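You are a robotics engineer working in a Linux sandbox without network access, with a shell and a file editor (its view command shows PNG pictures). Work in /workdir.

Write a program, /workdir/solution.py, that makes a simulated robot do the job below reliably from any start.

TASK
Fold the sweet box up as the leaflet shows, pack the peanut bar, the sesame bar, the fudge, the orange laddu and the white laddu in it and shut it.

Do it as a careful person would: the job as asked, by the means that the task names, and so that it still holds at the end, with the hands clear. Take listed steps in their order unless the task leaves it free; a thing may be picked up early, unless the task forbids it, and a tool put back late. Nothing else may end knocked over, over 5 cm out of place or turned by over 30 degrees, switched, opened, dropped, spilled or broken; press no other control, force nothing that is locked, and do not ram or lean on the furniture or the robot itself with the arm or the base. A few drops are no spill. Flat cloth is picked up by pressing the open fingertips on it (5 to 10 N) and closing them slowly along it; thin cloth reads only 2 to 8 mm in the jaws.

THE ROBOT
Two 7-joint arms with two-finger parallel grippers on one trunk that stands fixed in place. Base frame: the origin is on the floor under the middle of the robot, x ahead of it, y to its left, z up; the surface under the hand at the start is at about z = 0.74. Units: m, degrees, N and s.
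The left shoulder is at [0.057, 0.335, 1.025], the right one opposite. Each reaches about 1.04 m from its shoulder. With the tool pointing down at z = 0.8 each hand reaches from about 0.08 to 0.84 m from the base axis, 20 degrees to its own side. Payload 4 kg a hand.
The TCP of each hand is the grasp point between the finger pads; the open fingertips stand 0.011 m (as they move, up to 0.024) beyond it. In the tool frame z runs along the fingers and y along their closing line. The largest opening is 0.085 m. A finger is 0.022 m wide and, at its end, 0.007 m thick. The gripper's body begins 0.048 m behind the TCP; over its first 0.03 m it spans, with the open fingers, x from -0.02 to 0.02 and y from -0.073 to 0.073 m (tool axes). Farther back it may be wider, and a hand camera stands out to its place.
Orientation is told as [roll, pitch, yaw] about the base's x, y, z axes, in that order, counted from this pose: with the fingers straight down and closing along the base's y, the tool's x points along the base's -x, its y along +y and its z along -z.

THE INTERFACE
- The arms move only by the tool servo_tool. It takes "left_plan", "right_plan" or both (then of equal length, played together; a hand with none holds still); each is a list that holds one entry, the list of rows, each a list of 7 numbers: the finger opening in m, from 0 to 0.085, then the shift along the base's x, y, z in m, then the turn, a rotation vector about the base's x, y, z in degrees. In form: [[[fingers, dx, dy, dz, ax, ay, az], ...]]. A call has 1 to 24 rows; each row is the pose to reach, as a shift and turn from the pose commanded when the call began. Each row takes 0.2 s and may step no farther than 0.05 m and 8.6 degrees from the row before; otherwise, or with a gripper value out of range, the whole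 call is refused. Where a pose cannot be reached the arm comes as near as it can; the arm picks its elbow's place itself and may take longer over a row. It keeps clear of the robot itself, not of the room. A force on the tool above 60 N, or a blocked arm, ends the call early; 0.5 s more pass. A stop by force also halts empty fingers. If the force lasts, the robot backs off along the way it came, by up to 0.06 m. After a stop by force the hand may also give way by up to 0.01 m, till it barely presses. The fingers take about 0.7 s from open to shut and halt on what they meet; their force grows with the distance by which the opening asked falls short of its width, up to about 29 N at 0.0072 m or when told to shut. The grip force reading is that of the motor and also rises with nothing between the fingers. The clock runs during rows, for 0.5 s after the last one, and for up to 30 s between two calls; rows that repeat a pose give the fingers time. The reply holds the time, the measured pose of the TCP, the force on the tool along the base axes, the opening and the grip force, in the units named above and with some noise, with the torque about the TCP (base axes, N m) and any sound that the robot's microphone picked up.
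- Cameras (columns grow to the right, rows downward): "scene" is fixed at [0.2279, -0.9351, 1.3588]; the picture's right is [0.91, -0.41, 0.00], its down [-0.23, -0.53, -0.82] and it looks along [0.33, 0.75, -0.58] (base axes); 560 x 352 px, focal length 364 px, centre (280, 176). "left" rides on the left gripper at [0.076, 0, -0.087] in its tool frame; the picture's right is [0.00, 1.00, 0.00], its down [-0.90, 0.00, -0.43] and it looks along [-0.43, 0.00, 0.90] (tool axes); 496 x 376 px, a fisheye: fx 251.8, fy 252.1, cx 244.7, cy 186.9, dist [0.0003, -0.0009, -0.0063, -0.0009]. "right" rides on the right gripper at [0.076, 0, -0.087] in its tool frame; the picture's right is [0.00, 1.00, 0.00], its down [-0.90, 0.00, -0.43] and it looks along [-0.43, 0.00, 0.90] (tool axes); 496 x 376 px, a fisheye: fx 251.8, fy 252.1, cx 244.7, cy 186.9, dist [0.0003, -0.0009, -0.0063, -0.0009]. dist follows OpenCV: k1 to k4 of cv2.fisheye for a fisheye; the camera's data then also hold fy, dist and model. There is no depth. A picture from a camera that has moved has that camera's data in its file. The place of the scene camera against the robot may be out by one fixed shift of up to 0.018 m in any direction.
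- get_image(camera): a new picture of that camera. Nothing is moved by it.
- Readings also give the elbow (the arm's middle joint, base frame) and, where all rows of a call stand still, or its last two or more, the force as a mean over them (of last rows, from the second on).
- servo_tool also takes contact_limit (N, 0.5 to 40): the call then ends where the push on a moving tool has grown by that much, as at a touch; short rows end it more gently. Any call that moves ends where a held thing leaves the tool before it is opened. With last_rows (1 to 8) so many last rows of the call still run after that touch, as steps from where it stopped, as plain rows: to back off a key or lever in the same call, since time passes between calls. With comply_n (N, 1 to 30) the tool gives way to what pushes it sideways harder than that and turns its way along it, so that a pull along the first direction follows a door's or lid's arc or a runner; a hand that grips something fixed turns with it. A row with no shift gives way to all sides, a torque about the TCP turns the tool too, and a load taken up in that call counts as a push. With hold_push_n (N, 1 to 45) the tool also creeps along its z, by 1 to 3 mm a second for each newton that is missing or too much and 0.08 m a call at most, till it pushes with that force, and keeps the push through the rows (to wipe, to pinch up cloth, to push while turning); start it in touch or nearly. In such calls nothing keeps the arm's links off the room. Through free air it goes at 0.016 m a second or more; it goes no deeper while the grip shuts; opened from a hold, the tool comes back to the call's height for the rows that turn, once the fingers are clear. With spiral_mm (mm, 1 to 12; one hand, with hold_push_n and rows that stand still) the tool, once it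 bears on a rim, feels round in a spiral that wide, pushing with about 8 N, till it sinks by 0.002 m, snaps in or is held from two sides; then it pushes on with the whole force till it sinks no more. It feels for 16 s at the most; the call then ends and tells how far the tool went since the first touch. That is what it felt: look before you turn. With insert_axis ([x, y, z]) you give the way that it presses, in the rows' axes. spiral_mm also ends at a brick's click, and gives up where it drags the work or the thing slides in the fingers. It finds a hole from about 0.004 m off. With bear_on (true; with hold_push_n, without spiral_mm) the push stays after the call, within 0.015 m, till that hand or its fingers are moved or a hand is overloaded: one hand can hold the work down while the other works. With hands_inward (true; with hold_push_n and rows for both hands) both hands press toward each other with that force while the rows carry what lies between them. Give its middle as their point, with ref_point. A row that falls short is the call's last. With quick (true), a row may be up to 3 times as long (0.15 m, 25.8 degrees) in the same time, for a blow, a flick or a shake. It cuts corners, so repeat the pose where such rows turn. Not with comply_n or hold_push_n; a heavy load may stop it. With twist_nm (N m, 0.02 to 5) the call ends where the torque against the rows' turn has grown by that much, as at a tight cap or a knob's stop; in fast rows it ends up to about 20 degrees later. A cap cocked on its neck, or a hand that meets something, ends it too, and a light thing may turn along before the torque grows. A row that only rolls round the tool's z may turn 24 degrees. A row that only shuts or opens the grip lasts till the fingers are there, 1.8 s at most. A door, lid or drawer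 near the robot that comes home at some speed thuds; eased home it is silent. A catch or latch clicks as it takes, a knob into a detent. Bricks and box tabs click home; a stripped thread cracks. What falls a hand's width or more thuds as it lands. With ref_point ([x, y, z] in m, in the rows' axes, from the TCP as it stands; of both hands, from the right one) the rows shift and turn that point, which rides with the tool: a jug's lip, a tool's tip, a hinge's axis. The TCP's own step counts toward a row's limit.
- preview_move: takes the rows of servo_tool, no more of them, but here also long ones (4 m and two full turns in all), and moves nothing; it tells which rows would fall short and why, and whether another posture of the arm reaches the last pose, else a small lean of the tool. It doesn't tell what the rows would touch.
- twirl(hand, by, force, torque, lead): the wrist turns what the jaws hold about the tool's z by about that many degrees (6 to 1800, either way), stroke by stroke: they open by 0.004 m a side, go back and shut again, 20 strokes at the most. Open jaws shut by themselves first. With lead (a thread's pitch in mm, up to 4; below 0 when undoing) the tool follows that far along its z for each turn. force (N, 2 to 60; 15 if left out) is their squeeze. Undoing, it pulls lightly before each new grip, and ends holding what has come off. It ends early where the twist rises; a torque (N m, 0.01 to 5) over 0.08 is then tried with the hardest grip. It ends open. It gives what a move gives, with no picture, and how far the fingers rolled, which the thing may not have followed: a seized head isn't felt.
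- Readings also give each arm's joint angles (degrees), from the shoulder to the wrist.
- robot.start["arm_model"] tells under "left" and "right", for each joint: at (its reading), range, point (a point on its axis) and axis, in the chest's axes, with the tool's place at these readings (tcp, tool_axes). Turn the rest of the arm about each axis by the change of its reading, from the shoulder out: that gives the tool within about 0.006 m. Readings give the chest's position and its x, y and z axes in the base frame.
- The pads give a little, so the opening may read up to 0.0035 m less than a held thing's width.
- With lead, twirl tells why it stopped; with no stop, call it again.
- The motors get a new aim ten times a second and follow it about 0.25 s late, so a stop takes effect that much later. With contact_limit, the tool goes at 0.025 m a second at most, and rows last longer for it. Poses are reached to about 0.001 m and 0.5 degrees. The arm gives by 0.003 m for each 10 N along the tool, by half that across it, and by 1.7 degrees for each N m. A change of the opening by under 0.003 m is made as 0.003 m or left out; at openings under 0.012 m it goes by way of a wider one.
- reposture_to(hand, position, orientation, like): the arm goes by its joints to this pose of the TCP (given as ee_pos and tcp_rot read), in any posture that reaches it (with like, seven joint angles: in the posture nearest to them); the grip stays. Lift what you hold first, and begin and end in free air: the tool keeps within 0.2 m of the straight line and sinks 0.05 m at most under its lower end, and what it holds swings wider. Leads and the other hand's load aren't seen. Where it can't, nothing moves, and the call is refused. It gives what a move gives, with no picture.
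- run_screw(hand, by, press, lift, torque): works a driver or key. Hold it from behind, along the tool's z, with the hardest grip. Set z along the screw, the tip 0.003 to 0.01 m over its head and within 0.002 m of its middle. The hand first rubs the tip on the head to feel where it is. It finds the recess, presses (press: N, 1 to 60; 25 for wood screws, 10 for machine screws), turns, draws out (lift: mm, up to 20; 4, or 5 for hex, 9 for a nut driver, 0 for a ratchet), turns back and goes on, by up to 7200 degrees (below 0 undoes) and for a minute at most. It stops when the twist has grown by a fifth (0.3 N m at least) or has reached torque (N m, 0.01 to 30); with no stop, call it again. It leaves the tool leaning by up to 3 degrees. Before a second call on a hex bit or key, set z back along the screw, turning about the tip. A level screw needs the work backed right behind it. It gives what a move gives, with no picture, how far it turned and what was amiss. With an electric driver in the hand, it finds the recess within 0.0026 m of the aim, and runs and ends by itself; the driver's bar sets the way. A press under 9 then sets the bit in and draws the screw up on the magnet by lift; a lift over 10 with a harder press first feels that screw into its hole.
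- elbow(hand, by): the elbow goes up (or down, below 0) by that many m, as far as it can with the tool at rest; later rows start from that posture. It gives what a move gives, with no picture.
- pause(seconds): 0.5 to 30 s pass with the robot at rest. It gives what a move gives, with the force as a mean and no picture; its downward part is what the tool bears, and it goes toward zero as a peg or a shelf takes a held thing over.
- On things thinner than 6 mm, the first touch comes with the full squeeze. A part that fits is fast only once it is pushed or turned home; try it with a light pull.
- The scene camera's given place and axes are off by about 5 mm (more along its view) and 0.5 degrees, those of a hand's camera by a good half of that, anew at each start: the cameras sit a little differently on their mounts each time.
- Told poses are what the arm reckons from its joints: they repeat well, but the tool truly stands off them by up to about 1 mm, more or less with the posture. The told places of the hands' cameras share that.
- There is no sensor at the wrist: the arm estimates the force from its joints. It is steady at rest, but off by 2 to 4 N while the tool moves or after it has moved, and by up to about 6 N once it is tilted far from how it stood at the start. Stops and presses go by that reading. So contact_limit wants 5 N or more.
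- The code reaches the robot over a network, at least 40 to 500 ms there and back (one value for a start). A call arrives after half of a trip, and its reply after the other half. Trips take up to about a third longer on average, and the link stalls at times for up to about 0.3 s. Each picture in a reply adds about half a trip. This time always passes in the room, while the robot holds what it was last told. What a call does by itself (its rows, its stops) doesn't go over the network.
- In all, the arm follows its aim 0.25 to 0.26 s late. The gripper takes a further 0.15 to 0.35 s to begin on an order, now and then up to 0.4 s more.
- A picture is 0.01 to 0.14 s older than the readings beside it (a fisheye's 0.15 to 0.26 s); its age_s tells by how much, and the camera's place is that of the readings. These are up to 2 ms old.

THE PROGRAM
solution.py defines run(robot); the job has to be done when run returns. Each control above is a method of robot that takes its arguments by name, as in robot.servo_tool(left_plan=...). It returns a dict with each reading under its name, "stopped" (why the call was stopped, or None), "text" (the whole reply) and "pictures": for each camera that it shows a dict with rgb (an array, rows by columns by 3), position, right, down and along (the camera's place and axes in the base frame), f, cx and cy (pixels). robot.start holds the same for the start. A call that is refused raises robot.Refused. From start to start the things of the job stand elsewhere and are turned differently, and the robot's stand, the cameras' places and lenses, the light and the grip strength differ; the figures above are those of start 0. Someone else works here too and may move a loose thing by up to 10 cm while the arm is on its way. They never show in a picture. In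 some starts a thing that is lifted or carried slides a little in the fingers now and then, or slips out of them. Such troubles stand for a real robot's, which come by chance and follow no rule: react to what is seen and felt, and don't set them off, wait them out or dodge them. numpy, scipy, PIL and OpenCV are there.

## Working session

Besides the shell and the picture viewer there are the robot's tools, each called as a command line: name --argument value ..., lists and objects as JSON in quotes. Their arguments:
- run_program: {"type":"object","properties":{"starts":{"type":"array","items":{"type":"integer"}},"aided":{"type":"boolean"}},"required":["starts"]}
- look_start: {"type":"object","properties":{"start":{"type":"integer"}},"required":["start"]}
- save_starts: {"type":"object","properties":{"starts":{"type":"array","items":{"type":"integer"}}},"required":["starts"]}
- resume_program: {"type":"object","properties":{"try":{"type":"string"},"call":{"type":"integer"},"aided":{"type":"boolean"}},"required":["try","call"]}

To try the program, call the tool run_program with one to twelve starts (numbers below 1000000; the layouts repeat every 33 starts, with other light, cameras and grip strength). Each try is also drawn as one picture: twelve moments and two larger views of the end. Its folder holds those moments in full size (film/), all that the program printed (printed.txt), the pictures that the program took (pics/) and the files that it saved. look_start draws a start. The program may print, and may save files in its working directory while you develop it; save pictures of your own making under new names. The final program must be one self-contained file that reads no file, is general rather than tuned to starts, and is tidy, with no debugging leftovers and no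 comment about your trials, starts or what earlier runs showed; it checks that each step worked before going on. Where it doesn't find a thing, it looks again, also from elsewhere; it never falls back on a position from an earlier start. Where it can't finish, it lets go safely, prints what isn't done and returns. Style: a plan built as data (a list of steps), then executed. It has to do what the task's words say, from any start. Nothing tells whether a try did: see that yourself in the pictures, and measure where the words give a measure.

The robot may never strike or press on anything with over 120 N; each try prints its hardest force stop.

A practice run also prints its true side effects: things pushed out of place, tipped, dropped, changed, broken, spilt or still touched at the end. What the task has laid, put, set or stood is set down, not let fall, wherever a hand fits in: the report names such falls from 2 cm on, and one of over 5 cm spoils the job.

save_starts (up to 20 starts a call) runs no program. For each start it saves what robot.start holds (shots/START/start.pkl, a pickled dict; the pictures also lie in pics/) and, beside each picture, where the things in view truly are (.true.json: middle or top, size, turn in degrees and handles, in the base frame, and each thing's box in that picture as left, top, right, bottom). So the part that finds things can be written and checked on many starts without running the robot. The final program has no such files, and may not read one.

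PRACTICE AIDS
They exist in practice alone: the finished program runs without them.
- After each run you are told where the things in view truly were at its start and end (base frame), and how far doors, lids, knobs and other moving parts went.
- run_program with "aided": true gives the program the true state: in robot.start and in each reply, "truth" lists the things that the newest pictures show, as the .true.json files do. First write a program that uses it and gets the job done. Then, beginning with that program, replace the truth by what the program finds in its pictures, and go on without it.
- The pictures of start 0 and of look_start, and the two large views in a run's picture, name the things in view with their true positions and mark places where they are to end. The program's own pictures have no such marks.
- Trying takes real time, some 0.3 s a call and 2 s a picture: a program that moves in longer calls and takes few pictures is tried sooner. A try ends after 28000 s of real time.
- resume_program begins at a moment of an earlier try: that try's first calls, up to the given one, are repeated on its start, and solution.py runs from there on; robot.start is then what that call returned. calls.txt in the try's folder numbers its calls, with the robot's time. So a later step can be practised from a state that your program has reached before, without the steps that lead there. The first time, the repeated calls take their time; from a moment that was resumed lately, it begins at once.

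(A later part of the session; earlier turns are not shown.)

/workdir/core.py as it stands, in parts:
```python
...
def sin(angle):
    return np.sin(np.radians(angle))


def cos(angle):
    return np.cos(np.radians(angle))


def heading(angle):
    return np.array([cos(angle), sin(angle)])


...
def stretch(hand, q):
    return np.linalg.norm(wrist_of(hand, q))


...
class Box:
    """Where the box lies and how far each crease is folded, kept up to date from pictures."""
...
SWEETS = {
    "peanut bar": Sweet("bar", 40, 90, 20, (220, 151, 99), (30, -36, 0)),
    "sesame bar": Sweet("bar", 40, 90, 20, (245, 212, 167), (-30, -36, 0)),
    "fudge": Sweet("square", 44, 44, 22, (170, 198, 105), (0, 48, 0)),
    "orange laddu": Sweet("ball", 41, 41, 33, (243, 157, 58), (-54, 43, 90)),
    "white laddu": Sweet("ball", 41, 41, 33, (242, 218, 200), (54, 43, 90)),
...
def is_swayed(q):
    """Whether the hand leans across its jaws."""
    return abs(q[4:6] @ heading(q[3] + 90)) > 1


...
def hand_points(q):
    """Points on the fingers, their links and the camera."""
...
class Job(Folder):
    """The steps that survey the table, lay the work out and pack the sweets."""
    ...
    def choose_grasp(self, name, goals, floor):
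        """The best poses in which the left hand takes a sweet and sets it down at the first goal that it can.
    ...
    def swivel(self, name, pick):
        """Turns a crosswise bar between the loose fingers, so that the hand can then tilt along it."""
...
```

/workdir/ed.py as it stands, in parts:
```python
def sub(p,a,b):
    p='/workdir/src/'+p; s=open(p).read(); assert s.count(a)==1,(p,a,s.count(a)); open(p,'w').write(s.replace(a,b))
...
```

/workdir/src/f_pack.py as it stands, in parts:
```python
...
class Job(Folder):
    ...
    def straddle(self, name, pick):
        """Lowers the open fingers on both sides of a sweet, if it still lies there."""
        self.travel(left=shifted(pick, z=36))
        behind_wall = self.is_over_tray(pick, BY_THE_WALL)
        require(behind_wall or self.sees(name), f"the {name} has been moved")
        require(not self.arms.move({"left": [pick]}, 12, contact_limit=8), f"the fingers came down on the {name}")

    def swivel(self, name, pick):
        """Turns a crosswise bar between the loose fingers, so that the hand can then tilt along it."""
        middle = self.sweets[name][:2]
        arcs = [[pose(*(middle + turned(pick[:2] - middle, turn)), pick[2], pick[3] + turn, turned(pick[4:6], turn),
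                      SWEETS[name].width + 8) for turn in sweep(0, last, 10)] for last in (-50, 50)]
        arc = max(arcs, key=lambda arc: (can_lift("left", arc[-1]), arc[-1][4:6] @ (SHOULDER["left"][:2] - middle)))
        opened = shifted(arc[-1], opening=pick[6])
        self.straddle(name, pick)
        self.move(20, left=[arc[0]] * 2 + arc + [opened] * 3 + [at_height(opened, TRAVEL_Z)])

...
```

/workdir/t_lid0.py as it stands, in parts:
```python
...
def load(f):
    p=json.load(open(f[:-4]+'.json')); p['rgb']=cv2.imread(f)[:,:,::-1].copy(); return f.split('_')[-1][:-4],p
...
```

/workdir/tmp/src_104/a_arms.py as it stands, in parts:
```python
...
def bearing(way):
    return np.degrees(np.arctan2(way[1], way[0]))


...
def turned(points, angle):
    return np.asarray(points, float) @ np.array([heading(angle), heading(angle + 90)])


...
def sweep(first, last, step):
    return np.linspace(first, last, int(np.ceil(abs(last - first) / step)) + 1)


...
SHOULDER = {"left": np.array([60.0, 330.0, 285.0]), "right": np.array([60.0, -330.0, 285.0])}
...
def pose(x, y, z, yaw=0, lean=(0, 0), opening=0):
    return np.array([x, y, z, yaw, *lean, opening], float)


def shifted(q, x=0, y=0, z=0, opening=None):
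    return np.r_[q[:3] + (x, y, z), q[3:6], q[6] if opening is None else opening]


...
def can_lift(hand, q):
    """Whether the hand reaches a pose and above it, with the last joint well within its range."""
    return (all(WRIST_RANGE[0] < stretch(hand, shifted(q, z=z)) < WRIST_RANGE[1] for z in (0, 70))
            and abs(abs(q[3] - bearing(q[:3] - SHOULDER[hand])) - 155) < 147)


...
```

```bash
cd /workdir && cat src/d_paths.py | sed -n 95,186p; grep -n "SQUEEZES" src/*.py; grep -n "def can_lift" -A8 src/*.py; grep -n "def first_in_reach" -B32 -A8 src/a_arms.py
```

```text
    The hand leans along the push, because a fingertip that is pushed from behind curls in.
    """
    slope = front + roll
    crease = (WALL_Y, CARD / 2) + WALL_HEIGHT * heading(front) + 6.7 * heading(front + roll / 2)
    touch = crease + np.interp(roll, (60, 90), (38, 32.5)) * heading(slope) + CARD / 2 * heading(slope - 90)
    lean, opening = np.interp(slope, (160, 180), (35, 25)), np.interp(slope, (50, 80), (0, 62))
    finger = opening / 2 + (FINGER_THICKNESS if slope + lean < 180 else 0)
    return astride_front(*(touch + finger * heading(-lean)), opening, lean)


def backing_front(y, z, lean):
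    """The outer fingertip backs the front wall, and the inner one is at (y, z)."""
    opening = (WALL_Y + 2 - y) / cos(lean)
    return astride_front(*((y, z) + opening / 2 * heading(-lean)), opening, lean)


def along_lid(back, lid, distance):
    """(y, z) of the point of the lid at this distance from its crease."""
    return np.array([-WALL_Y, CARD / 2]) + WALL_HEIGHT * heading(180 - back) + distance * heading(180 - back - lid)


def under_wing(x, back):
    """The shut fingers reach under the end of the flat near wing."""
    rim = along_lid(back, 0, 166) + CARD / 2 * heading(270 - back)
    touch = rim - 22 * heading(180 - max(back, 45))
    return pose(x, *(touch - FINGER_THICKNESS * heading(45)), -180, (0, -45))


def on_flap(back, flap, depth, opening):
    """The fingers reach so deep over the flap's rim."""
    tip = along_lid(back, 0, LID_LENGTH) + (FLAP_LENGTH - depth) * heading(180 - back - flap)
    return pose(0, *tip, -180, (0, back + flap - 90), opening)


def behind_lid(back, lid, distance, lean, opening=0, gap=0):
    """The upper finger's tip touches the lid's outer face."""
    touch = along_lid(back, lid, distance) + (CARD / 2 + gap) * heading(270 - back - lid)
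    finger = opening / 2 + (FINGER_THICKNESS if back + lid + lean < 180 else 0)
    return pose(0, *(touch - finger * heading(lean)), -180, (0, -lean), opening)


def astride_lid(gape):
    """One finger backs the back wall, the other keeps the lid down to this gape."""
    lean = gape + np.degrees(np.arcsin((17.4 * cos(gape) - 1.5 * sin(gape) - 1.5) / OPEN))
    return pose(0, *((-WALL_Y - CARD / 2, 35) + OPEN / 2 * heading(lean)), -180, (0, -lean), OPEN)


def before_flap(y, z, lean=0):
    return pose(0, y, z, 90, (0, lean), 30)


def around(sweet, place, floor, yaw, tilt, spare):
    """The pads are centred on both sides of a sweet, so that it doesn't swing between them."""
    ahead = FINGER_HALF_WIDTH * sin(tilt)
    z = floor + max(6 + abs(ahead), 10 if sweet.shape == "ball" else 0)
    return pose(*(place[:2] - ahead * heading(yaw)), z, yaw, tilt * heading(yaw), sweet.width + spare)


def is_swayed(q):
    """Whether the hand leans across its jaws."""
    return abs(q[4:6] @ heading(q[3] + 90)) > 1


def eye_over(x, y, z, yaw, tilt=25):
    """The open hand has its camera at this point; at a tilt of 25 it looks straight down."""
    q = pose(0, 0, 0, yaw, tilt * heading(yaw), OPEN)
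    return shifted(q, *((x, y, z) - tcp_of(q) - tool_axes(q) @ (76, 0, -87)))


def looking_at(hand, x, y, z):
    """The open hand looks at a spot of the table from this height, as straight down as its shoulder allows."""
    yaw = 180 * np.sign(SHOULDER[hand][1])
    poses = [eye_over(x + z * sin(slant) / cos(slant), y, z, yaw, 25 - slant) for slant in sweep(0, 30, 2)]
    return next((q for q in poses if shoulder_bend(hand, q) > 12), poses[-1])


def hand_points(q):
    """Points on the fingers, their links and the camera."""
    half = q[6] / 2
    profile = [(11, half + out, back) for out in (-7, -3.5, 0, 3.5, 7) for back in (0, 12, 24, 37)]
    profile += [(14, half + 16, 41), (14, half + 25, 45), (14, 45 + 0.66 * half, 50), (38, 45, 85)]
    points = [(x * across, side * y, -back) for x, y, back in profile for across in (-1, 0, 1) for side in (-1, 1)]
    points += [(92, y, -92) for y in (-45, -22, 0, 22, 45)]
    return np.array(points) @ tool_axes(q).T + q[:3]


def room_around(q, obstacles):
    """How near the hand passes by the obstacles' top points as it comes straight down to this pose."""
    apart = hand_points(q)[:, None] - obstacles[np.linalg.norm(obstacles[:, :2] - q[:2], axis=1) < 160]
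    return np.min(np.linalg.norm(apart[..., :2], axis=2)[apart[..., 2] < 2], initial=99)


src/c_sweets.py:25:SQUEEZES = {"bar": (1.3, 1.3, 1.4, 1.6, 1.9, 2.3, 2.7, 3.1, 3.5, 4.0),
src/f_pack.py:364:        for squeeze in SQUEEZES[sweet.shape]:
src/a_arms.py:153:def can_lift(hand, q):
src/a_arms.py-154-    """Whether the hand reaches a pose and above it, with the last joint well within its range."""
src/a_arms.py-155-    return (all(WRIST_RANGE[0] < stretch(hand, shifted(q, z=z)) < WRIST_RANGE[1] for z in (0, 70))
src/a_arms.py-156-            and abs(abs(q[3] - bearing(q[:3] - SHOULDER[hand])) - 155) < 147)
src/a_arms.py-157-
src/a_arms.py-158-
src/a_arms.py-159-def hand_balls(q):
src/a_arms.py-160-    """Balls that cover the fingers, the camera and the wrist: their centres and radii."""
src/a_arms.py-161-    half = q[6] / 2
111-
112-def tcp_of(q):
113-    return q[:3] - tool_axes(q)[:, 2] * tip_length(q[6])
114-
115-
116-def wrist_of(hand, q):
117-    """The way from the shoulder to the wrist."""
118-    return tcp_of(q) - WRIST_TO_TCP * tool_axes(q)[:, 2] - SHOULDER[hand]
119-
120-
121-def stretch(hand, q):
122-    return np.linalg.norm(wrist_of(hand, q))
123-
124-
125-def corner(side, other_side, opposite):
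126-    """The angle between two sides of a triangle."""
127-    cosine = (side ** 2 + other_side ** 2 - opposite ** 2) / (2 * side * other_side)
128-    return np.degrees(np.arccos(np.clip(cosine, -1, 1)))
129-
130-
131-def wrist_bend(hand, q):
132-    """The least angle between forearm and tool, wherever the elbow is. A straight wrist may spin round."""
133-    span = stretch(hand, q)
134-    return np.degrees(np.arccos(tool_axes(q)[:, 2] @ wrist_of(hand, q) / span)) - corner(FOREARM, span, UPPER_ARM)
135-
136-
137-def shoulder_bend(hand, q):
138-    """The least angle of the upper arm from upright, wherever the elbow is. An upright one may spin round."""
139-    span = stretch(hand, q)
140-    return np.degrees(np.arccos(wrist_of(hand, q)[2] / span)) - corner(UPPER_ARM, span, FOREARM)
141-
142-
143:def first_in_reach(hand, poses):
144-    """The first of the poses that the hand reaches with ease, or else the last."""
145-    return next((q for q in poses if stretch(hand, q) < WRIST_RANGE[1] - 10), poses[-1])
146-
147-
148-def at_arms_length(x, distance):
149-    """The y at which a point at this x lies so far to the right of the left shoulder."""
150-    return SHOULDER["left"][1] - np.sqrt(distance ** 2 - (x - SHOULDER["left"][0]) ** 2)
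151-
```

```bash
cd /workdir && cat > grips.py <<'E'
import sys,glob,re
for r in sys.argv[1:]:
  for d in sorted(glob.glob(f'/workdir/runs/{r}_*')):
    J={l.split()[0]:l for l in open(d+'/joints.txt')}; cur=[]; o=[]
    for l in open(d+'/log.txt'):
        w=l.split()
        if 'close_on' in l:
            q=eval('['+J[w[0]].split('] [')[1]); m=re.search(r' w([\d.]+) g(-?\d+)',l); cur.append(f"{m[1]}/{m[2]}"); tilt=(q[4]**2+q[5]**2)**.5
        if 'carry:8' in l and cur:
            m=re.search(r' w([\d.]+) g(-?\d+)',l); cur.append(f">{m[1]}/{m[2]}")
        if l.startswith(' H') and cur:
            o.append(f"{w[1][:3]} t{tilt:.0f} "+' '.join(cur)); cur=[]
    print(d[-4:],' | '.join(o))
E
python3 grips.py 107; grep -n "XX" -B22 -A3 runs/107_start1062/log.txt | cut -c1-150 | head -10; awk '/== 21/,/== 22/' runs/107_start1062/log.txt | grep -v "view_over\|^ S\|^ V" | cut -c1-150 | head -70
```

```text
1029 fud t0 43.2/1 >43.2/2 | ora t0 40.3/2 >40.3/2 | pea t24 39.3/2 >39.3/2 | pea t12 39.5/1 >39.5/1 | ses t0 39.3/3 >39.3/3 | fud t0 43.2/1 43.2/2 >43.2/1 | ora t0 40.3/1 40.0/1 >40.0/1 | whi t25 40.3/1 40.0/2 >40.0/2
331-DD  F360 true [125. 297.] y82 t0 | 0.64 [-17,-202,112,0,90]
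332- S360
333- S360
334-  361 view_over:5 t704 L21,137,120
335-  363 view_over:5 t706 L97,171,120 fl(-1 -2 -3)
336-  365 view_over:5 t709 L86,252,121 fl(-2 -0 -3)
337-DD  F366 true [ 80. 198.] y82 t0 | 0.63 [-12,-196,156,0,-90] 0.60 [-47,-85,158,0,180]
338- S366
339- S366
340-  367 view_over:5 t724 L70,220,120
== 21 pack the peanut bar (call 302, t 567)
  303 pack:2 t573 L-35,56,86 R0,-276,230 *box-2,3,1
  312 straddle:2 t593 L258,280,45
 A313 0.93 [ 0. -1.]
  314 straddle:5 t596 L258,281,9
  315 swivel:8 t602 L258,280,90
  320 straddle:2 t616 L258,284,46
 A321 0.89 [-1.  0.]
  322 straddle:5 t619 L258,284,10
  323 close_on:4 t622 L258,284,10 w38.3 g0
!! 323 stopped in row 6 (left hand): the held thing left the tool; the commanded pose is now the measured one
  324 close_on:4 t623 L258,284,10 w38.9 g1 R-0,-280,230 w44.8 g0
  325 close_on:4 t625 L258,284,11 w38.3 g1
  326 close_on:4 t627 L258,283,10 w38.9 g0
  327 close_on:4 t629 L258,284,11 w38.3 g0
  328 close_on:4 t632 L258,284,11 w38.3 g1 fl(0 -0 -3)
  329 close_on:4 t634 L258,284,11 w38.3 g1
  330 carry:8 t638 L205,357,40 w38.3 g1 ask37.7
 H331 peanut bar 0.00 39
  332 carry:14 t641 L206,356,11 w38.0 g1 ask37.7
  333 carry:16 t643 L205,357,91 w85.0 g0 ask85.0 fl(-1 -2 -4)
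 A334 0.88 [0. 0.]
  337 straddle:2 t651 L204,357,45
 A338 0.82 [0. 0.]
  339 straddle:5 t654 L204,357,7
  340 close_on:4 t656 L205,357,9 w39.2 g0
  341 close_on:4 t658 L204,357,8 w39.2 g0 fl(-2 0 -4)
  342 close_on:4 t660 L204,357,9 w39.2 g0 fl(-3 1 -3)
  343 close_on:4 t662 L204,357,9 w38.9 g0
  344 close_on:4 t664 L204,357,9 w38.9 g1
  345 close_on:4 t666 L204,357,9 w38.9 g1
  346 carry:8 t672 L30,-38,42 w38.3 g0 ask37.7
 H347 peanut bar 0.97 10
  348 carry:16 t675 L29,-38,90 w85.0 g0 ask85.0
DD  F354 true [169. 395.] y82 t0 |
DD  F360 true [125. 297.] y82 t0 | 0.64 [-17,-202,112,0,90]
DD  F366 true [ 80. 198.] y82 t0 | 0.63 [-12,-196,156,0,-90] 0.60 [-47,-85,158,0,180]
DD  F372 true [ 36. 100.] y82 t0 | 0.85 [-1,2,82,0,0] 0.61 [-10,-190,176,0,-90]
DD  F378 true [ 1. -2.] y82 t0 | 0.87 [-1,1,84,0,0] 0.87 [-1,1,84,0,0]
XX 380 pack the peanut bar: the peanut bar has slipped out of the fingers
  382 let_go:9 t770 L149,368,169 R0,-280,311
  383 find_box:5 t773 L-68,129,169 R-42,-170,174
  386 pack:2 t778 L-35,57,85 R-0,-277,230
  391 straddle:2 t788 L199,358,45
 A392 0.82 [0. 0.]
  393 straddle:5 t791 L199,359,8 fl(-3 0 -2)
  394 close_on:4 t793 L200,358,8 w38.3 g0
  395 close_on:4 t796 L199,359,8 w39.2 g0
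  396 close_on:4 t798 L199,358,8 w38.3 g1
  397 close_on:4 t800 L199,358,8 w38.9 g0 fl(-0 -0 -5)
  398 close_on:4 t802 L199,358,8 w38.3 g1
  399 close_on:4 t804 L199,358,8 w38.3 g1 fl(-1 -0 -3)
  400 carry:8 t810 L30,-38,41 w38.3 g1 ask37.7
 H401 peanut bar 0.03 43
  402 carry:14 t813 L30,-38,11 w38.3 g1 ask37.7
  403 carry:16 t815 L30,-39,90 w85.0 g0 ask85.0
 A404 0.87 [0. 1.]
== 22 pack the sesame bar (call 404, t 815)Traceback (most recent call last):
  File "/workdir/grips.py", line 8, in <module>
    q=eval('['+J[w[0]].split('] [')[1]); m=re.search(r' w([\d.]+) g(-?\d+)',l); cur.append(f"{m[1]}/{m[2]}"); tilt=(q[4]**2+q[5]**2)**.5
  File "<string>", line 1
    [612, 337, 5, 192, 0, 0] r [-9, 29, -4, 78, 2, 73, 4
                               ^
SyntaxError: '[' was never closed
```

```bash
cd /workdir && cat > grips.py <<'E'
import sys,glob,re,pickle,numpy as np
for r in sys.argv[1:]:
  for d in sorted(glob.glob(f'/workdir/runs/{r}_*')):
    J={l.split()[0]:l for l in open(d+'/joints.txt')}; cur=[]; o=[]; P=pickle.load(open(d+'/out.pkl','rb'))['pics']
    for l in open(d+'/log.txt'):
        w=l.split()
        if 'close_on' in l:
            m=re.search(r' w([\d.]+) g(-?\d+)',l)
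            if not cur: n0=int(w[0]); q=eval('['+J[w[0]].split('] [')[1].split(']')[0]+']'); tilt=(q[4]**2+q[5]**2)**.5
            cur.append(f"{m[1]}/{m[2]}")
        if 'carry:8' in l and cur:
            m=re.search(r' w([\d.]+) g(-?\d+)',l); cur.append(f">{m[1]}/{m[2]}")
        if l.startswith(' H') and cur:
            if w[1][:3] in('pea','ses','fud'):
                t=[t for p in P if p['n']<n0 for t in p['truth'] or [] if t['name'].startswith(w[1])][-1]
                a=np.radians(q[3]+90); lat=(np.array(t['centre'][:2])*1000-q[:2])@[np.cos(a),np.sin(a)]
                o.append(f"{w[1][:3]} t{tilt:.0f} y{(t['yaw']-q[3]+45)%90-45:.0f} l{lat:.1f} "+' '.join(cur if len(cur)<4 else cur[:2]+[f'..{len(cur)}']+cur[-1:]))
            cur=[]
    print(d[-4:],' | '.join(o))
E
python3 grips.py 107; sed -n 1,40p src/c_sweets.py
```

```text
1029 fud t0 y0 l0.1 43.2/1 >43.2/2 | pea t24 y-1 l1.6 39.3/2 >39.3/2 | pea t12 y0 l0.4 39.5/1 >39.5/1 | ses t0 y0 l0.0 39.3/3 >39.3/3 | fud t0 y0 l0.6 43.2/1 43.2/2 >43.2/1
1035 pea t12 y-1 l0.5 39.6/2 >39.6/2 | pea t12 y0 l-0.7 39.2/3 >39.2/2 | ses t0 y0 l0.2 41.6/0 39.2/2 ..4 >39.2/1 | fud t0 y0 l-0.0 43.6/1 >43.6/0
1042 pea t12 y0 l0.8 39.2/2 >39.2/2 >39.2/2 | ses t0 y-1 l1.0 39.6/1 >39.6/1 >39.6/1 | fud t1 y0 l2.1 43.6/1 44.0/1 ..5 >43.2/2
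1048 pea t13 y-1 l0.2 39.1/2 >39.1/2 | pea t12 y0 l-0.1 39.5/2 >39.5/1 >39.1/1 | ses t26 y0 l0.2 39.5/1 >39.5/0 | ses t0 y0 l0.0 39.1/2 >39.1/2 | fud t50 y-1 l0.2 43.3/2 >43.3/1 | fud t0 y0 l0.3 43.7/1 43.7/1 >43.7/1
1050 pea t12 y1 l0.0 39.6/2 >39.6/2 | ses t25 y-1 l-0.3 39.6/2 >39.6/2 | ses t0 y0 l1.0 39.2/2 >39.2/2 | fud t0 y0 l-1.8 43.6/1 >43.6/1
1051 pea t12 y0 l-0.6 39.6/2 >39.6/1 | ses t38 y0 l-2.0 39.6/1 >39.6/2 | ses t0 y0 l1.0 39.2/2 >39.2/2 | fud t13 y0 l-0.8 43.7/1 >43.7/1
1062 fud t0 y-2 l-2.2 43.9/2 43.6/1 >43.2/1 | pea t25 y0 l1.0 38.3/0 38.9/1 ..8 >38.3/1 | pea t12 y0 l0.4 39.2/0 39.2/0 ..7 >38.3/0 | pea t12 y0 l1.4 38.3/0 39.2/0 ..7 >38.3/1 | ses t0 y0 l-1.4 39.6/1 39.6/1 >39.6/1 | fud t0 y1 l0.6 43.6/1 >43.6/1
1068 pea t13 y0 l-0.2 39.5/1 >39.5/1 | pea t12 y0 l1.4 39.3/3 >39.3/2 | ses t0 y0 l2.2 39.3/2 >39.3/2 | fud t0 y0 l-1.0 43.7/1 43.2/1 >43.2/1
1075 pea t12 y0 l-0.3 37.8/21 37.8/22 ..5 >39.0/2 | ses t0 y0 l1.0 39.7/1 >39.7/1 >39.7/1 | fud t0 y0 l2.1 43.5/1 44.2/1 ..5 >43.2/1
1081 pea t13 y-1 l-0.7 39.2/3 >39.2/3 | pea t13 y0 l0.9 39.6/2 >39.6/1 >39.6/1 | ses t25 y0 l1.0 39.6/2 >39.6/2 | ses t0 y0 l0.3 39.6/2 >39.6/1 | fud t49 y-1 l1.1 43.6/1 >43.6/1 | fud t0 y0 l1.0 43.6/1 >43.6/2
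1083 pea t13 y0 l0.7 39.3/2 >39.3/2 | ses t25 y-1 l0.9 39.7/0 39.7/1 ..5 >39.7/1 | ses t0 y0 l1.0 39.3/2 >39.3/2 | fud t0 y-1 l0.0 43.7/1 >43.7/1
1084 pea t12 y0 l0.1 39.6/1 >39.6/1 | ses t25 y0 l-0.6 39.6/2 >39.1/2 >39.1/2 | ses t0 y0 l0.0 39.6/1 39.6/2 >39.6/1 | fud t12 y0 l0.1 43.7/1 >43.7/0
# -------------------------------------------------------------- the sweets

# A sweet's place is (x, y, yaw, pitch, roll). Its width lies along the yaw; only a fall pitches or rolls it.
# `slot` is its x, y and yaw in the box.
Sweet = namedtuple("Sweet", "shape width length height colour slot")
SWEETS = {
    "peanut bar": Sweet("bar", 40, 90, 20, (220, 151, 99), (30, -36, 0)),
    "sesame bar": Sweet("bar", 40, 90, 20, (245, 212, 167), (-30, -36, 0)),
    "fudge": Sweet("square", 44, 44, 22, (170, 198, 105), (0, 48, 0)),
    "orange laddu": Sweet("ball", 41, 41, 33, (243, 157, 58), (-54, 43, 90)),
    "white laddu": Sweet("ball", 41, 41, 33, (242, 218, 200), (54, 43, 90)),
}
SYMMETRY = {"bar": 180, "square": 90, "ball": 15}
# The pitches and rolls in which a fallen sweet may come to rest.
TIPPED = {"bar": [(pitch, 0) for pitch in (-75, -60, -45, -30, 30, 45, 60, 75, 90)] + [(0, -90), (0, 90), (0, 180)],
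          "square": [(-60, 0), (60, 0), (0, -90), (0, 90)],
          "ball": []}
LABEL, LETTERING, STRIPE, CUP = (225, 220, 215), (185, 175, 168), (200, 75, 70), (60, 30, 25)
CARD_COLOUR = (210, 146, 46)
SWEET_LEVEL, BLUR, MARGIN_CELLS = 20.0, 2.2, 7
LEAST_LIKENESS, LEAST_IF_FALLEN, FAINT_LIKENESS = 0.76, 0.62, 0.42
DOUBT_IF_TIPPED, TINT_SPREAD = 0.02, 0.06

# The jaws are asked for so much less than a sweet's width, in turn, until they bear on it. Fudge dents easily.
SQUEEZES = {"bar": (1.3, 1.3, 1.4, 1.6, 1.9, 2.3, 2.7, 3.1, 3.5, 4.0),
            "square": (1.0, 1.0, 1.1, 1.2, 1.3, 1.5, 1.8, 2.2, 2.6, 3.0, 3.5),
            "ball": (1.4, 1.6, 1.9, 2.3, 2.8, 3.3, 3.8, 4.4, 5.0)}

Grasp = namedtuple("Grasp", "pick put goal")


def rectangle(width, length):
    return np.array([(1, 1), (-1, 1), (-1, -1), (1, -1)]) * (width / 2, length / 2)


def circle(radius):
    return radius * heading(np.arange(0, 360, 15)).T


def placed(outline, place):
```

```bash
cd /workdir && python3 - <<'E'
from ed import *
sub('f_pack.py','''        arcs = [[pose(*(middle + turned(pick[:2] - middle, turn)), pick[2], pick[3] + turn, turned(pick[4:6], turn),
                      SWEETS[name].width + 8) for turn in sweep(0, last, 10)] for last in (-50, 50)]
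        arc = max(arcs, key=lambda arc: (can_lift("left", arc[-1]), arc[-1][4:6] @ (SHOULDER["left"][:2] - middle)))
        opened = shifted(arc[-1], opening=pick[6])
        self.straddle(name, pick)
''','''        toward = 180 + bearing(middle - SHOULDER["left"][:2])
        askew = (toward - pick[3] + 90) % 180 - 90
        lean_turns = sorted((0, (toward - bearing(pick[4:6]) + 180) % 360 - 180))
        arc = [pose(*(middle + turned(pick[:2] - middle, turn)), pick[2], toward - askew + turn,
                    turned(pick[4:6], np.clip(turn, *lean_turns)), SWEETS[name].width + 8)
               for turn in sweep(0, np.copysign(50, askew), 10)]
        opened = shifted(arc[-1], opening=pick[6])
        self.straddle(name, shifted(arc[0], opening=pick[6]))
''')
E
cat mk.py; grep -n "^def sweep" -A4 src/a_arms.py; grep -n "^def turned" -A6 src/a_arms.py; grep -n "WRIST_RANGE" src/a_arms.py | head -2
```

```text
#!/usr/bin/env python3
# mk.py final | mk.py [stop=N] [att=N] [res=RUN:STEP] [hook=file]
import sys,glob,pickle,base64,zlib,py_compile
s=''.join(open(f).read() for f in sorted(glob.glob('/workdir/src/?_*.py')))
open('/workdir/core.py','w').write(s)
if sys.argv[1:]!=['final']:
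    o=dict(a.split('=') for a in sys.argv[1:]); st=''
    if 'res' in o:
        r,i=o['res'].split(':'); d=glob.glob(f'/workdir/runs/{r}')[0]; b=pickle.load(open(d+'/states.pkl','rb'))[int(i)]
        st=base64.b64encode(zlib.compress(b)).decode(); print('resume',d.split('/')[-1],'call',pickle.loads(b)['n'])
    s+=open('/workdir/src/dev.py').read()+f"STOP={o.get('stop',99)}\nSTATE={st!r}\n"+(f"ATTEMPTS={o['att']}\n" if 'att' in o else '')+(open(o['hook']).read() if 'hook' in o else '')
open('/workdir/solution.py','w').write(s); py_compile.compile('/workdir/solution.py',doraise=True)
58:def sweep(first, last, step):
59-    return np.linspace(first, last, int(np.ceil(abs(last - first) / step)) + 1)
60-
61-
62-def spaced(first, last, step):
50:def turned(points, angle):
51-    return np.asarray(points, float) @ np.array([heading(angle), heading(angle + 90)])
52-
53-
54-def rotation(vector):
55-    return cv2.Rodrigues(np.radians(np.asarray(vector, float)))[0]
56-
73:WRIST_RANGE = (260.0, 718.0)
145:    return next((q for q in poses if stretch(hand, q) < WRIST_RANGE[1] - 10), poses[-1])
```

```bash
cd /workdir && ./mk.py final && cp tmp/solution_104.py solution.py && cat > t_swivel.py <<'E'
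from core import *
import types,collections
rng=np.random.default_rng(1)
def trial(x,y,yaw,v=False):
    j=Job.__new__(Job); j.box=Box(np.array([517.,-157,0])); j.locked=True; j.packed={}
    j.arms=types.SimpleNamespace(aim={'left':pose(600,200,100,170)}); n='sesame bar'; j.sweets={n:np.array([x,y,yaw,0,0.])}
    log=[]; worst=[0,99,0]
    j.straddle=lambda n,q:None
    def move(step,left):
        for q in left:
            worst[0]=max(worst[0],stretch('left',q)); worst[1]=min(worst[1],hand_points(q)[:,2].min()); worst[2]=max(worst[2],abs(q[4:6]@heading(q[3]+90)))
        j.sweets[n][2]+=.7*(left[-1][3]-left[0][3])
    j.move=move
    for k in range(8):
        p=j.sweets[n]; away=p[:2]-SHOULDER['left'][:2]; spot=SHOULDER['left'][:2]+away*min(1,670/np.linalg.norm(away))
        g=j.choose_grasp(n,[np.r_[spot,bearing(away)+t,0,0] for t in (90,45,135,0)],0)
        if not g: log.append('n'); p[:2]-=30*away/np.linalg.norm(away)
        elif is_swayed(g.pick): log.append('s'); j.swivel(n,g.pick)
        else: log.append('G'); break
    return ''.join(log),worst
C=collections.Counter(); W=[]
for i in range(500):
    x,y,yaw=rng.uniform(700,930),rng.uniform(20,400),rng.uniform(0,180)
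    l,w=trial(x,y,yaw); C[l]+=1; W.append(w)
    if l.count('s')>1: print(round(x),round(y),round(yaw),l)
print(C); W=np.array(W); print(W[:,0].max(),W[:,1].min(),W[:,2].max())
print(trial(800,174,-30),trial(779,120,-14),trial(791,273,2),trial(757,0,142))
E
python3 t_swivel.py
```

```text
Counter({'G': 374, 'sG': 54, 'nnsG': 23, 'nsG': 19, 'nnnsG': 19, 'nnnnsG': 9, 'nnnnnsG': 2})
719.5003330082425 2.3012363752647946 10.000000000000034
('sG', [np.float64(713.9376056107208), np.float64(2.788243833084689), np.float64(10.0)]) ('sG', [np.float64(703.8821420260853), np.float64(2.7882438330846897), np.float64(10.0)]) ('sG', [np.float64(688.6736819114543), np.float64(2.7882438330846906), np.float64(10.0)]) ('sG', [np.float64(703.8762834590771), np.float64(3.1717018185425783), np.float64(9.999999999999996)])
```

```bash
cd /workdir && ./mk.py final && cp solution.py tmp/solution_108.py && rm -rf tmp/src_108 && cp -r src tmp/src_108 && awk 'length>120' solution.py | wc -l && grep -n -i "truth\|open(\|pickle\|debug\|TODO\|run0\|start [0-9]" solution.py; grep -n "print(" solution.py; python3 -m pyflakes solution.py 2>&1 | head
```

```text
0
668:def footprint(name, place):
676:    rim = footprint(name, place)
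1520:        radius = np.linalg.norm(footprint(name, np.zeros(3)), axis=1).max()
1843:        outline = self.box.local(footprint(name, self.sweets[name]))
1857:            if np.all(np.abs(footprint(name, slot) + (0, 4)) < (76, 79)) and apart.max(axis=1).min() > 5:
1916:            print(f"{step.what}: {trouble}")
1925:            print("Not done: " + "; ".join(rest.what for rest in PLAN[number:]))
1927:    print("The box is folded, packed and shut.")
python3.13: No module named pyflakes
```

run_program --starts '[182,183,184,185,186,187,188,189,190,191,192,193]'

```text
start 182: the program ran to its end; ended at 676 s after 380 calls; force stops 0; side effects: none; picture: runs/108_start182/film.png
truly, at the start (base frame, m): sweet box middle [0.568, -0.217, 0.741], turned -159.0 degrees; peanut bar middle [0.634, 0.286, 0.75], turned -169.0 degrees; sweet box inside top [0.568, -0.218, 0.743], turned -159.0 degrees; sesame bar middle [0.444, 0.019, 0.75], turned -172.0 degrees; fudge middle [0.55, 0.127, 0.751], turned 9.0 degrees; orange laddu middle [0.57, 0.056, 0.756], turned 130.0 degrees; white laddu middle [0.436, 0.195, 0.756], turned -82.0 degrees; sweet box front wall middle [0.523, -0.103, 0.741], turned to -0.0 degrees (shut 90.0, open 0.0); sweet box wall top middle [0.512, -0.076, 0.741], turned to -0.0 degrees (shut 90.0, open 0.0); sweet box inner wall middle [0.502, -0.05, 0.741], turned to 0.0 degrees (shut 90.0, open 0.0); sweet box right front ear middle [0.414, -0.145, 0.741], turned to -0.0 degrees (shut 90.0, open 0.0); sweet box left front ear middle [0.632, -0.06, 0.741], turned to -0.0 degrees (shut 90.0, open 0.0); sweet box right side middle [0.459, -0.26, 0.741], turned to 0.0 degrees (shut 90.0, open 0.0); sweet box left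 side middle [0.677, -0.174, 0.741], turned to 0.0 degrees (shut 90.0, open 0.0); sweet box back wall middle [0.612, -0.331, 0.741], turned to -0.0 degrees (shut 90.0, open 0.0); sweet box right back ear middle [0.503, -0.373, 0.741], turned to 0.0 degrees (shut 90.0, open 0.0)
truly, at the end (base frame, m): sweet box inside top [0.469, -0.2, 0.743], turned 179.0 degrees; sweet box wall top middle [0.47, -0.104, 0.792], turned to 90.8 degrees (shut 90.0, open 0.0); sweet box front wall middle [0.47, -0.101, 0.767], turned to 89.4 degrees (shut 90.0, open 0.0); sweet box inner wall middle [0.47, -0.108, 0.767], turned to 88.4 degrees (shut 90.0, open 0.0); sweet box lid flap middle [0.47, -0.113, 0.768], turned to 86.3 degrees (shut 90.0, open 0.0); sweet box back wall middle [0.468, -0.296, 0.767], turned to 87.6 degrees (shut 90.0, open 0.0); sweet box lid middle [0.469, -0.205, 0.791], turned to 93.5 degrees (shut 90.0, open 0.0); sweet box right lid wing middle [0.382, -0.201, 0.771], turned to 91.3 degrees (shut 90.0, open 0.0); sweet box right side middle [0.377, -0.197, 0.767], turned to 89.5 degrees (shut 90.0, open 0.0); sweet box left lid wing middle [0.556, -0.203, 0.771], turned to 89.9 degrees (shut 90.0, open 0.0); sweet box left side middle [0.56, -0.199, 0.767], turned to 89.4 degrees (shut 90.0, open 0.0)
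truly, parts that move: sweet box front wall turns from 90 (shut) to 0 (open) degrees: -0 at the start, -0 to 91.7 on the way, 89.4 at the end; sweet box wall top turns from 90 (shut) to 0 (open) degrees: -0 at the start, -0 to 93.3 on the way, 90.8 at the end; sweet box inner wall turns from 90 (shut) to 0 (open) degrees: 0 at the start, 0 to 120.7 on the way, 88.4 at the end; sweet box right front ear turns from 90 (shut) to 0 (open) degrees: -0 at the start, -78.9 to 133.7 on the way, 89.6 at the end; sweet box left front ear turns from 90 (shut) to 0 (open) degrees: -0 at the start, -76.7 to 133.3 on the way, 89.6 at the end; sweet box right side turns from 90 (shut) to 0 (open) degrees: 0 at the start, 0 to 161.5 on the way, 89.5 at the end; sweet box left side turns from 90 (shut) to 0 (open) degrees: 0 at the start, 0 to 160.8 on the way, 89.4 at the end; sweet box back wall turns from 90 (shut) to 0 (open) degrees: -0 at the start, -1.3 to 90.5 on the way, 87.6 at the end
The box is folded, packed and shut.

start 183: the program ran to its end; ended at 585 s after 373 calls; force stops 0; side effects: none; picture: runs/108_start183/film.png
truly, at the start (base frame, m): sweet box middle [0.576, -0.185, 0.741], turned 158.0 degrees; peanut bar middle [0.544, 0.265, 0.75], turned -28.0 degrees; sweet box inside top [0.576, -0.187, 0.743], turned 158.0 degrees; sesame bar middle [0.643, 0.257, 0.75], turned 90.0 degrees; fudge middle [0.513, 0.134, 0.751], turned 84.0 degrees; orange laddu middle [0.766, 0.126, 0.756], turned 126.0 degrees; white laddu middle [0.67, 0.107, 0.756], turned -13.0 degrees; sweet box right side middle [0.468, -0.141, 0.741], turned to 0.0 degrees (shut 90.0, open 0.0); sweet box right back ear middle [0.422, -0.254, 0.741],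 turned to 0.0 degrees (shut 90.0, open 0.0); sweet box back wall middle [0.53, -0.298, 0.741], turned to -0.0 degrees (shut 90.0, open 0.0); sweet box right front ear middle [0.514, -0.027, 0.741], turned to -0.0 degrees (shut 90.0, open 0.0); sweet box front wall middle [0.622, -0.072, 0.741], turned to -0.0 degrees (shut 90.0, open 0.0); sweet box left side middle [0.685, -0.229, 0.741], turned to 0.0 degrees (shut 90.0, open 0.0); sweet box wall top middle [0.633, -0.045, 0.741], turned to -0.0 degrees (shut 90.0, open 0.0); sweet box left back ear middle [0.639, -0.342, 0.741], turned to 0.0 degrees (shut 90.0, open 0.0); sweet box inner wall middle [0.644, -0.019, 0.741], turned to -0.0 degrees (shut 90.0, open 0.0)
truly, at the end (base frame, m): sweet box inside top [0.519, -0.148, 0.743], turned -180.0 degrees; sweet box wall top middle [0.519, -0.053, 0.792], turned to 91.5 degrees (shut 90.0, open 0.0); sweet box front wall middle [0.519, -0.05, 0.767], turned to 89.4 degrees (shut 90.0, open 0.0); sweet box inner wall middle [0.519, -0.057, 0.767], turned to 87.7 degrees (shut 90.0, open 0.0); sweet box lid flap middle [0.519, -0.061, 0.768], turned to 86.3 degrees (shut 90.0, open 0.0); sweet box back wall middle [0.519, -0.244, 0.767], turned to 87.6 degrees (shut 90.0, open 0.0); sweet box lid middle [0.519, -0.154, 0.791], turned to 93.5 degrees (shut 90.0, open 0.0); sweet box right lid wing middle [0.433, -0.151, 0.771], turned to 94.7 degrees (shut 90.0, open 0.0); sweet box right side middle [0.427, -0.147, 0.767], turned to 89.6 degrees (shut 90.0, open 0.0); sweet box left lid wing middle [0.606, -0.15, 0.771], turned to 89.0 degrees (shut 90.0, open 0.0); sweet box left side middle [0.61, -0.146, 0.767], turned to 89.5 degrees (shut 90.0, open 0.0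); leaflet middle [0.954, -0.235, 0.873], turned -104.0 degrees
truly, parts that move: sweet box right side turns from 90 (shut) to 0 (open) degrees: 0 at the start, 0 to 161.6 on the way, 89.6 at the end; sweet box right back ear turns from 90 (shut) to 0 (open) degrees: 0 at the start, -78.9 to 172 on the way, 89.4 at the end; sweet box back wall turns from 90 (shut) to 0 (open) degrees: -0 at the start, -1.1 to 90.5 on the way, 87.6 at the end; sweet box right front ear turns from 90 (shut) to 0 (open) degrees: -0 at the start, -78.9 to 133.3 on the way, 89.6 at the end; sweet box front wall turns from 90 (shut) to 0 (open) degrees: -0 at the start, -0 to 92.3 on the way, 89.4 at the end; sweet box left side turns from 90 (shut) to 0 (open) degrees: 0 at the start, 0 to 160.7 on the way, 89.5 at the end; sweet box wall top turns from 90 (shut) to 0 (open) degrees: -0 at the start, -0 to 95.1 on the way, 91.5 at the end; sweet box left back ear turns from 90 (shut) to 0 (open) degrees: 0 at the start, -75.7 to 172 on the way, 89.4 at the end
The box is folded, packed and shut.

start 184: the program ran to its end; ended at 662 s after 366 calls; force stops 0; side effects: none; picture: runs/108_start184/film.png
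truly, at the start (base frame, m): sweet box middle [0.613, -0.16, 0.741], turned 179.0 degrees; peanut bar middle [0.688, 0.139, 0.75], turned -86.0 degrees; sweet box inside top [0.613, -0.162, 0.743], turned 179.0 degrees; sesame bar middle [0.655, 0.297, 0.75], turned -92.0 degrees; fudge middle [0.493, 0.278, 0.751], turned 94.0 degrees; orange laddu middle [0.519, 0.138, 0.756], turned 178.0 degrees; white laddu middle [0.795, 0.105, 0.756], turned 117.0 degrees; sweet box right side middle [0.496, -0.158, 0.741], turned to 0.0 degrees (shut 90.0, open 0.0); sweet box right back ear middle [0.495, -0.28, 0.741], turned to 0.0 degrees (shut 90.0, open 0.0); sweet box right front ear middle [0.498, -0.036, 0.741], turned to -0.0 degrees (shut 90.0, open 0.0); sweet box back wall middle [0.612, -0.282, 0.741], turned to -0.0 degrees (shut 90.0, open 0.0); sweet box inner wall middle [0.616, 0.02, 0.741], turned to 0.0 degrees (shut 90.0, open 0.0); sweet box front wall middle [0.615, -0.038, 0.741], turned to -0.0 degrees (shut 90.0, open 0.0); sweet box wall top middle [0.615, -0.009, 0.741], turned to -0.0 degrees (shut 90.0, open 0.0); sweet box right lid wing middle [0.503, -0.401, 0.741], turned to 0.0 degrees (shut 90.0, open 0.0); sweet box lid middle [0.61, -0.399, 0.741], turned to 0.0 degrees (shut 90.0, open 0.0)
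truly, at the end (base frame, m): sweet box inside top [0.517, -0.156, 0.743], turned -180.0 degrees; sweet box wall top middle [0.517, -0.061, 0.793], turned to 89.3 degrees (shut 90.0, open 0.0); sweet box front wall middle [0.517, -0.058, 0.767], turned to 89.4 degrees (shut 90.0, open 0.0); sweet box lid flap middle [0.517, -0.069, 0.769], turned to 88.3 degrees (shut 90.0, open 0.0); sweet box inner wall middle [0.517, -0.065, 0.767], turned to 89.9 degrees (shut 90.0, open 0.0); sweet box back wall middle [0.517, -0.252, 0.767], turned to 89.0 degrees (shut 90.0, open 0.0); sweet box lid middle [0.517, -0.16, 0.791], turned to 91.7 degrees (shut 90.0, open 0.0); sweet box right lid wing middle [0.43, -0.158, 0.771], turned to 90.9 degrees (shut 90.0, open 0.0); sweet box right side middle [0.425, -0.155, 0.767], turned to 89.3 degrees (shut 90.0, open 0.0); sweet box left lid wing middle [0.604, -0.157, 0.771], turned to 90.0 degrees (shut 90.0, open 0.0); sweet box left side middle [0.609, -0.154, 0.767], turned to 89.3 degrees (shut 90.0, open 0.0); leaflet middle [0.949, -0.205, 0.873], turned -102.0 degrees
truly, parts that move: sweet box right side turns from 90 (shut) to 0 (open) degrees: 0 at the start, 0 to 161.4 on the way, 89.3 at the end; sweet box right back ear turns from 90 (shut) to 0 (open) degrees: 0 at the start, -77.9 to 172 on the way, 89.6 at the end; sweet box right front ear turns from 90 (shut) to 0 (open) degrees: -0 at the start, -77.9 to 133.2 on the way, 89.6 at the end; sweet box back wall turns from 90 (shut) to 0 (open) degrees: -0 at the start, -0.6 to 90.5 on the way, 89 at the end; sweet box inner wall turns from 90 (shut) to 0 (open) degrees: 0 at the start, 0 to 120.3 on the way, 89.9 at the end; sweet box front wall turns from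 90 (shut) to 0 (open) degrees: -0 at the start, -0 to 91.7 on the way, 89.4 at the end; sweet box wall top turns from 90 (shut) to 0 (open) degrees: -0 at the start, -0 to 92 on the way, 89.3 at the end; sweet box right lid wing turns from 90 (shut) to 0 (open) degrees: 0 at the start, 0 to 167.1 on the way, 90.9 at the end
The box is folded, packed and shut.

start 185: the program ran to its end; ended at 606 s after 408 calls; force stops 0; side effects: none; picture: runs/108_start185/film.png
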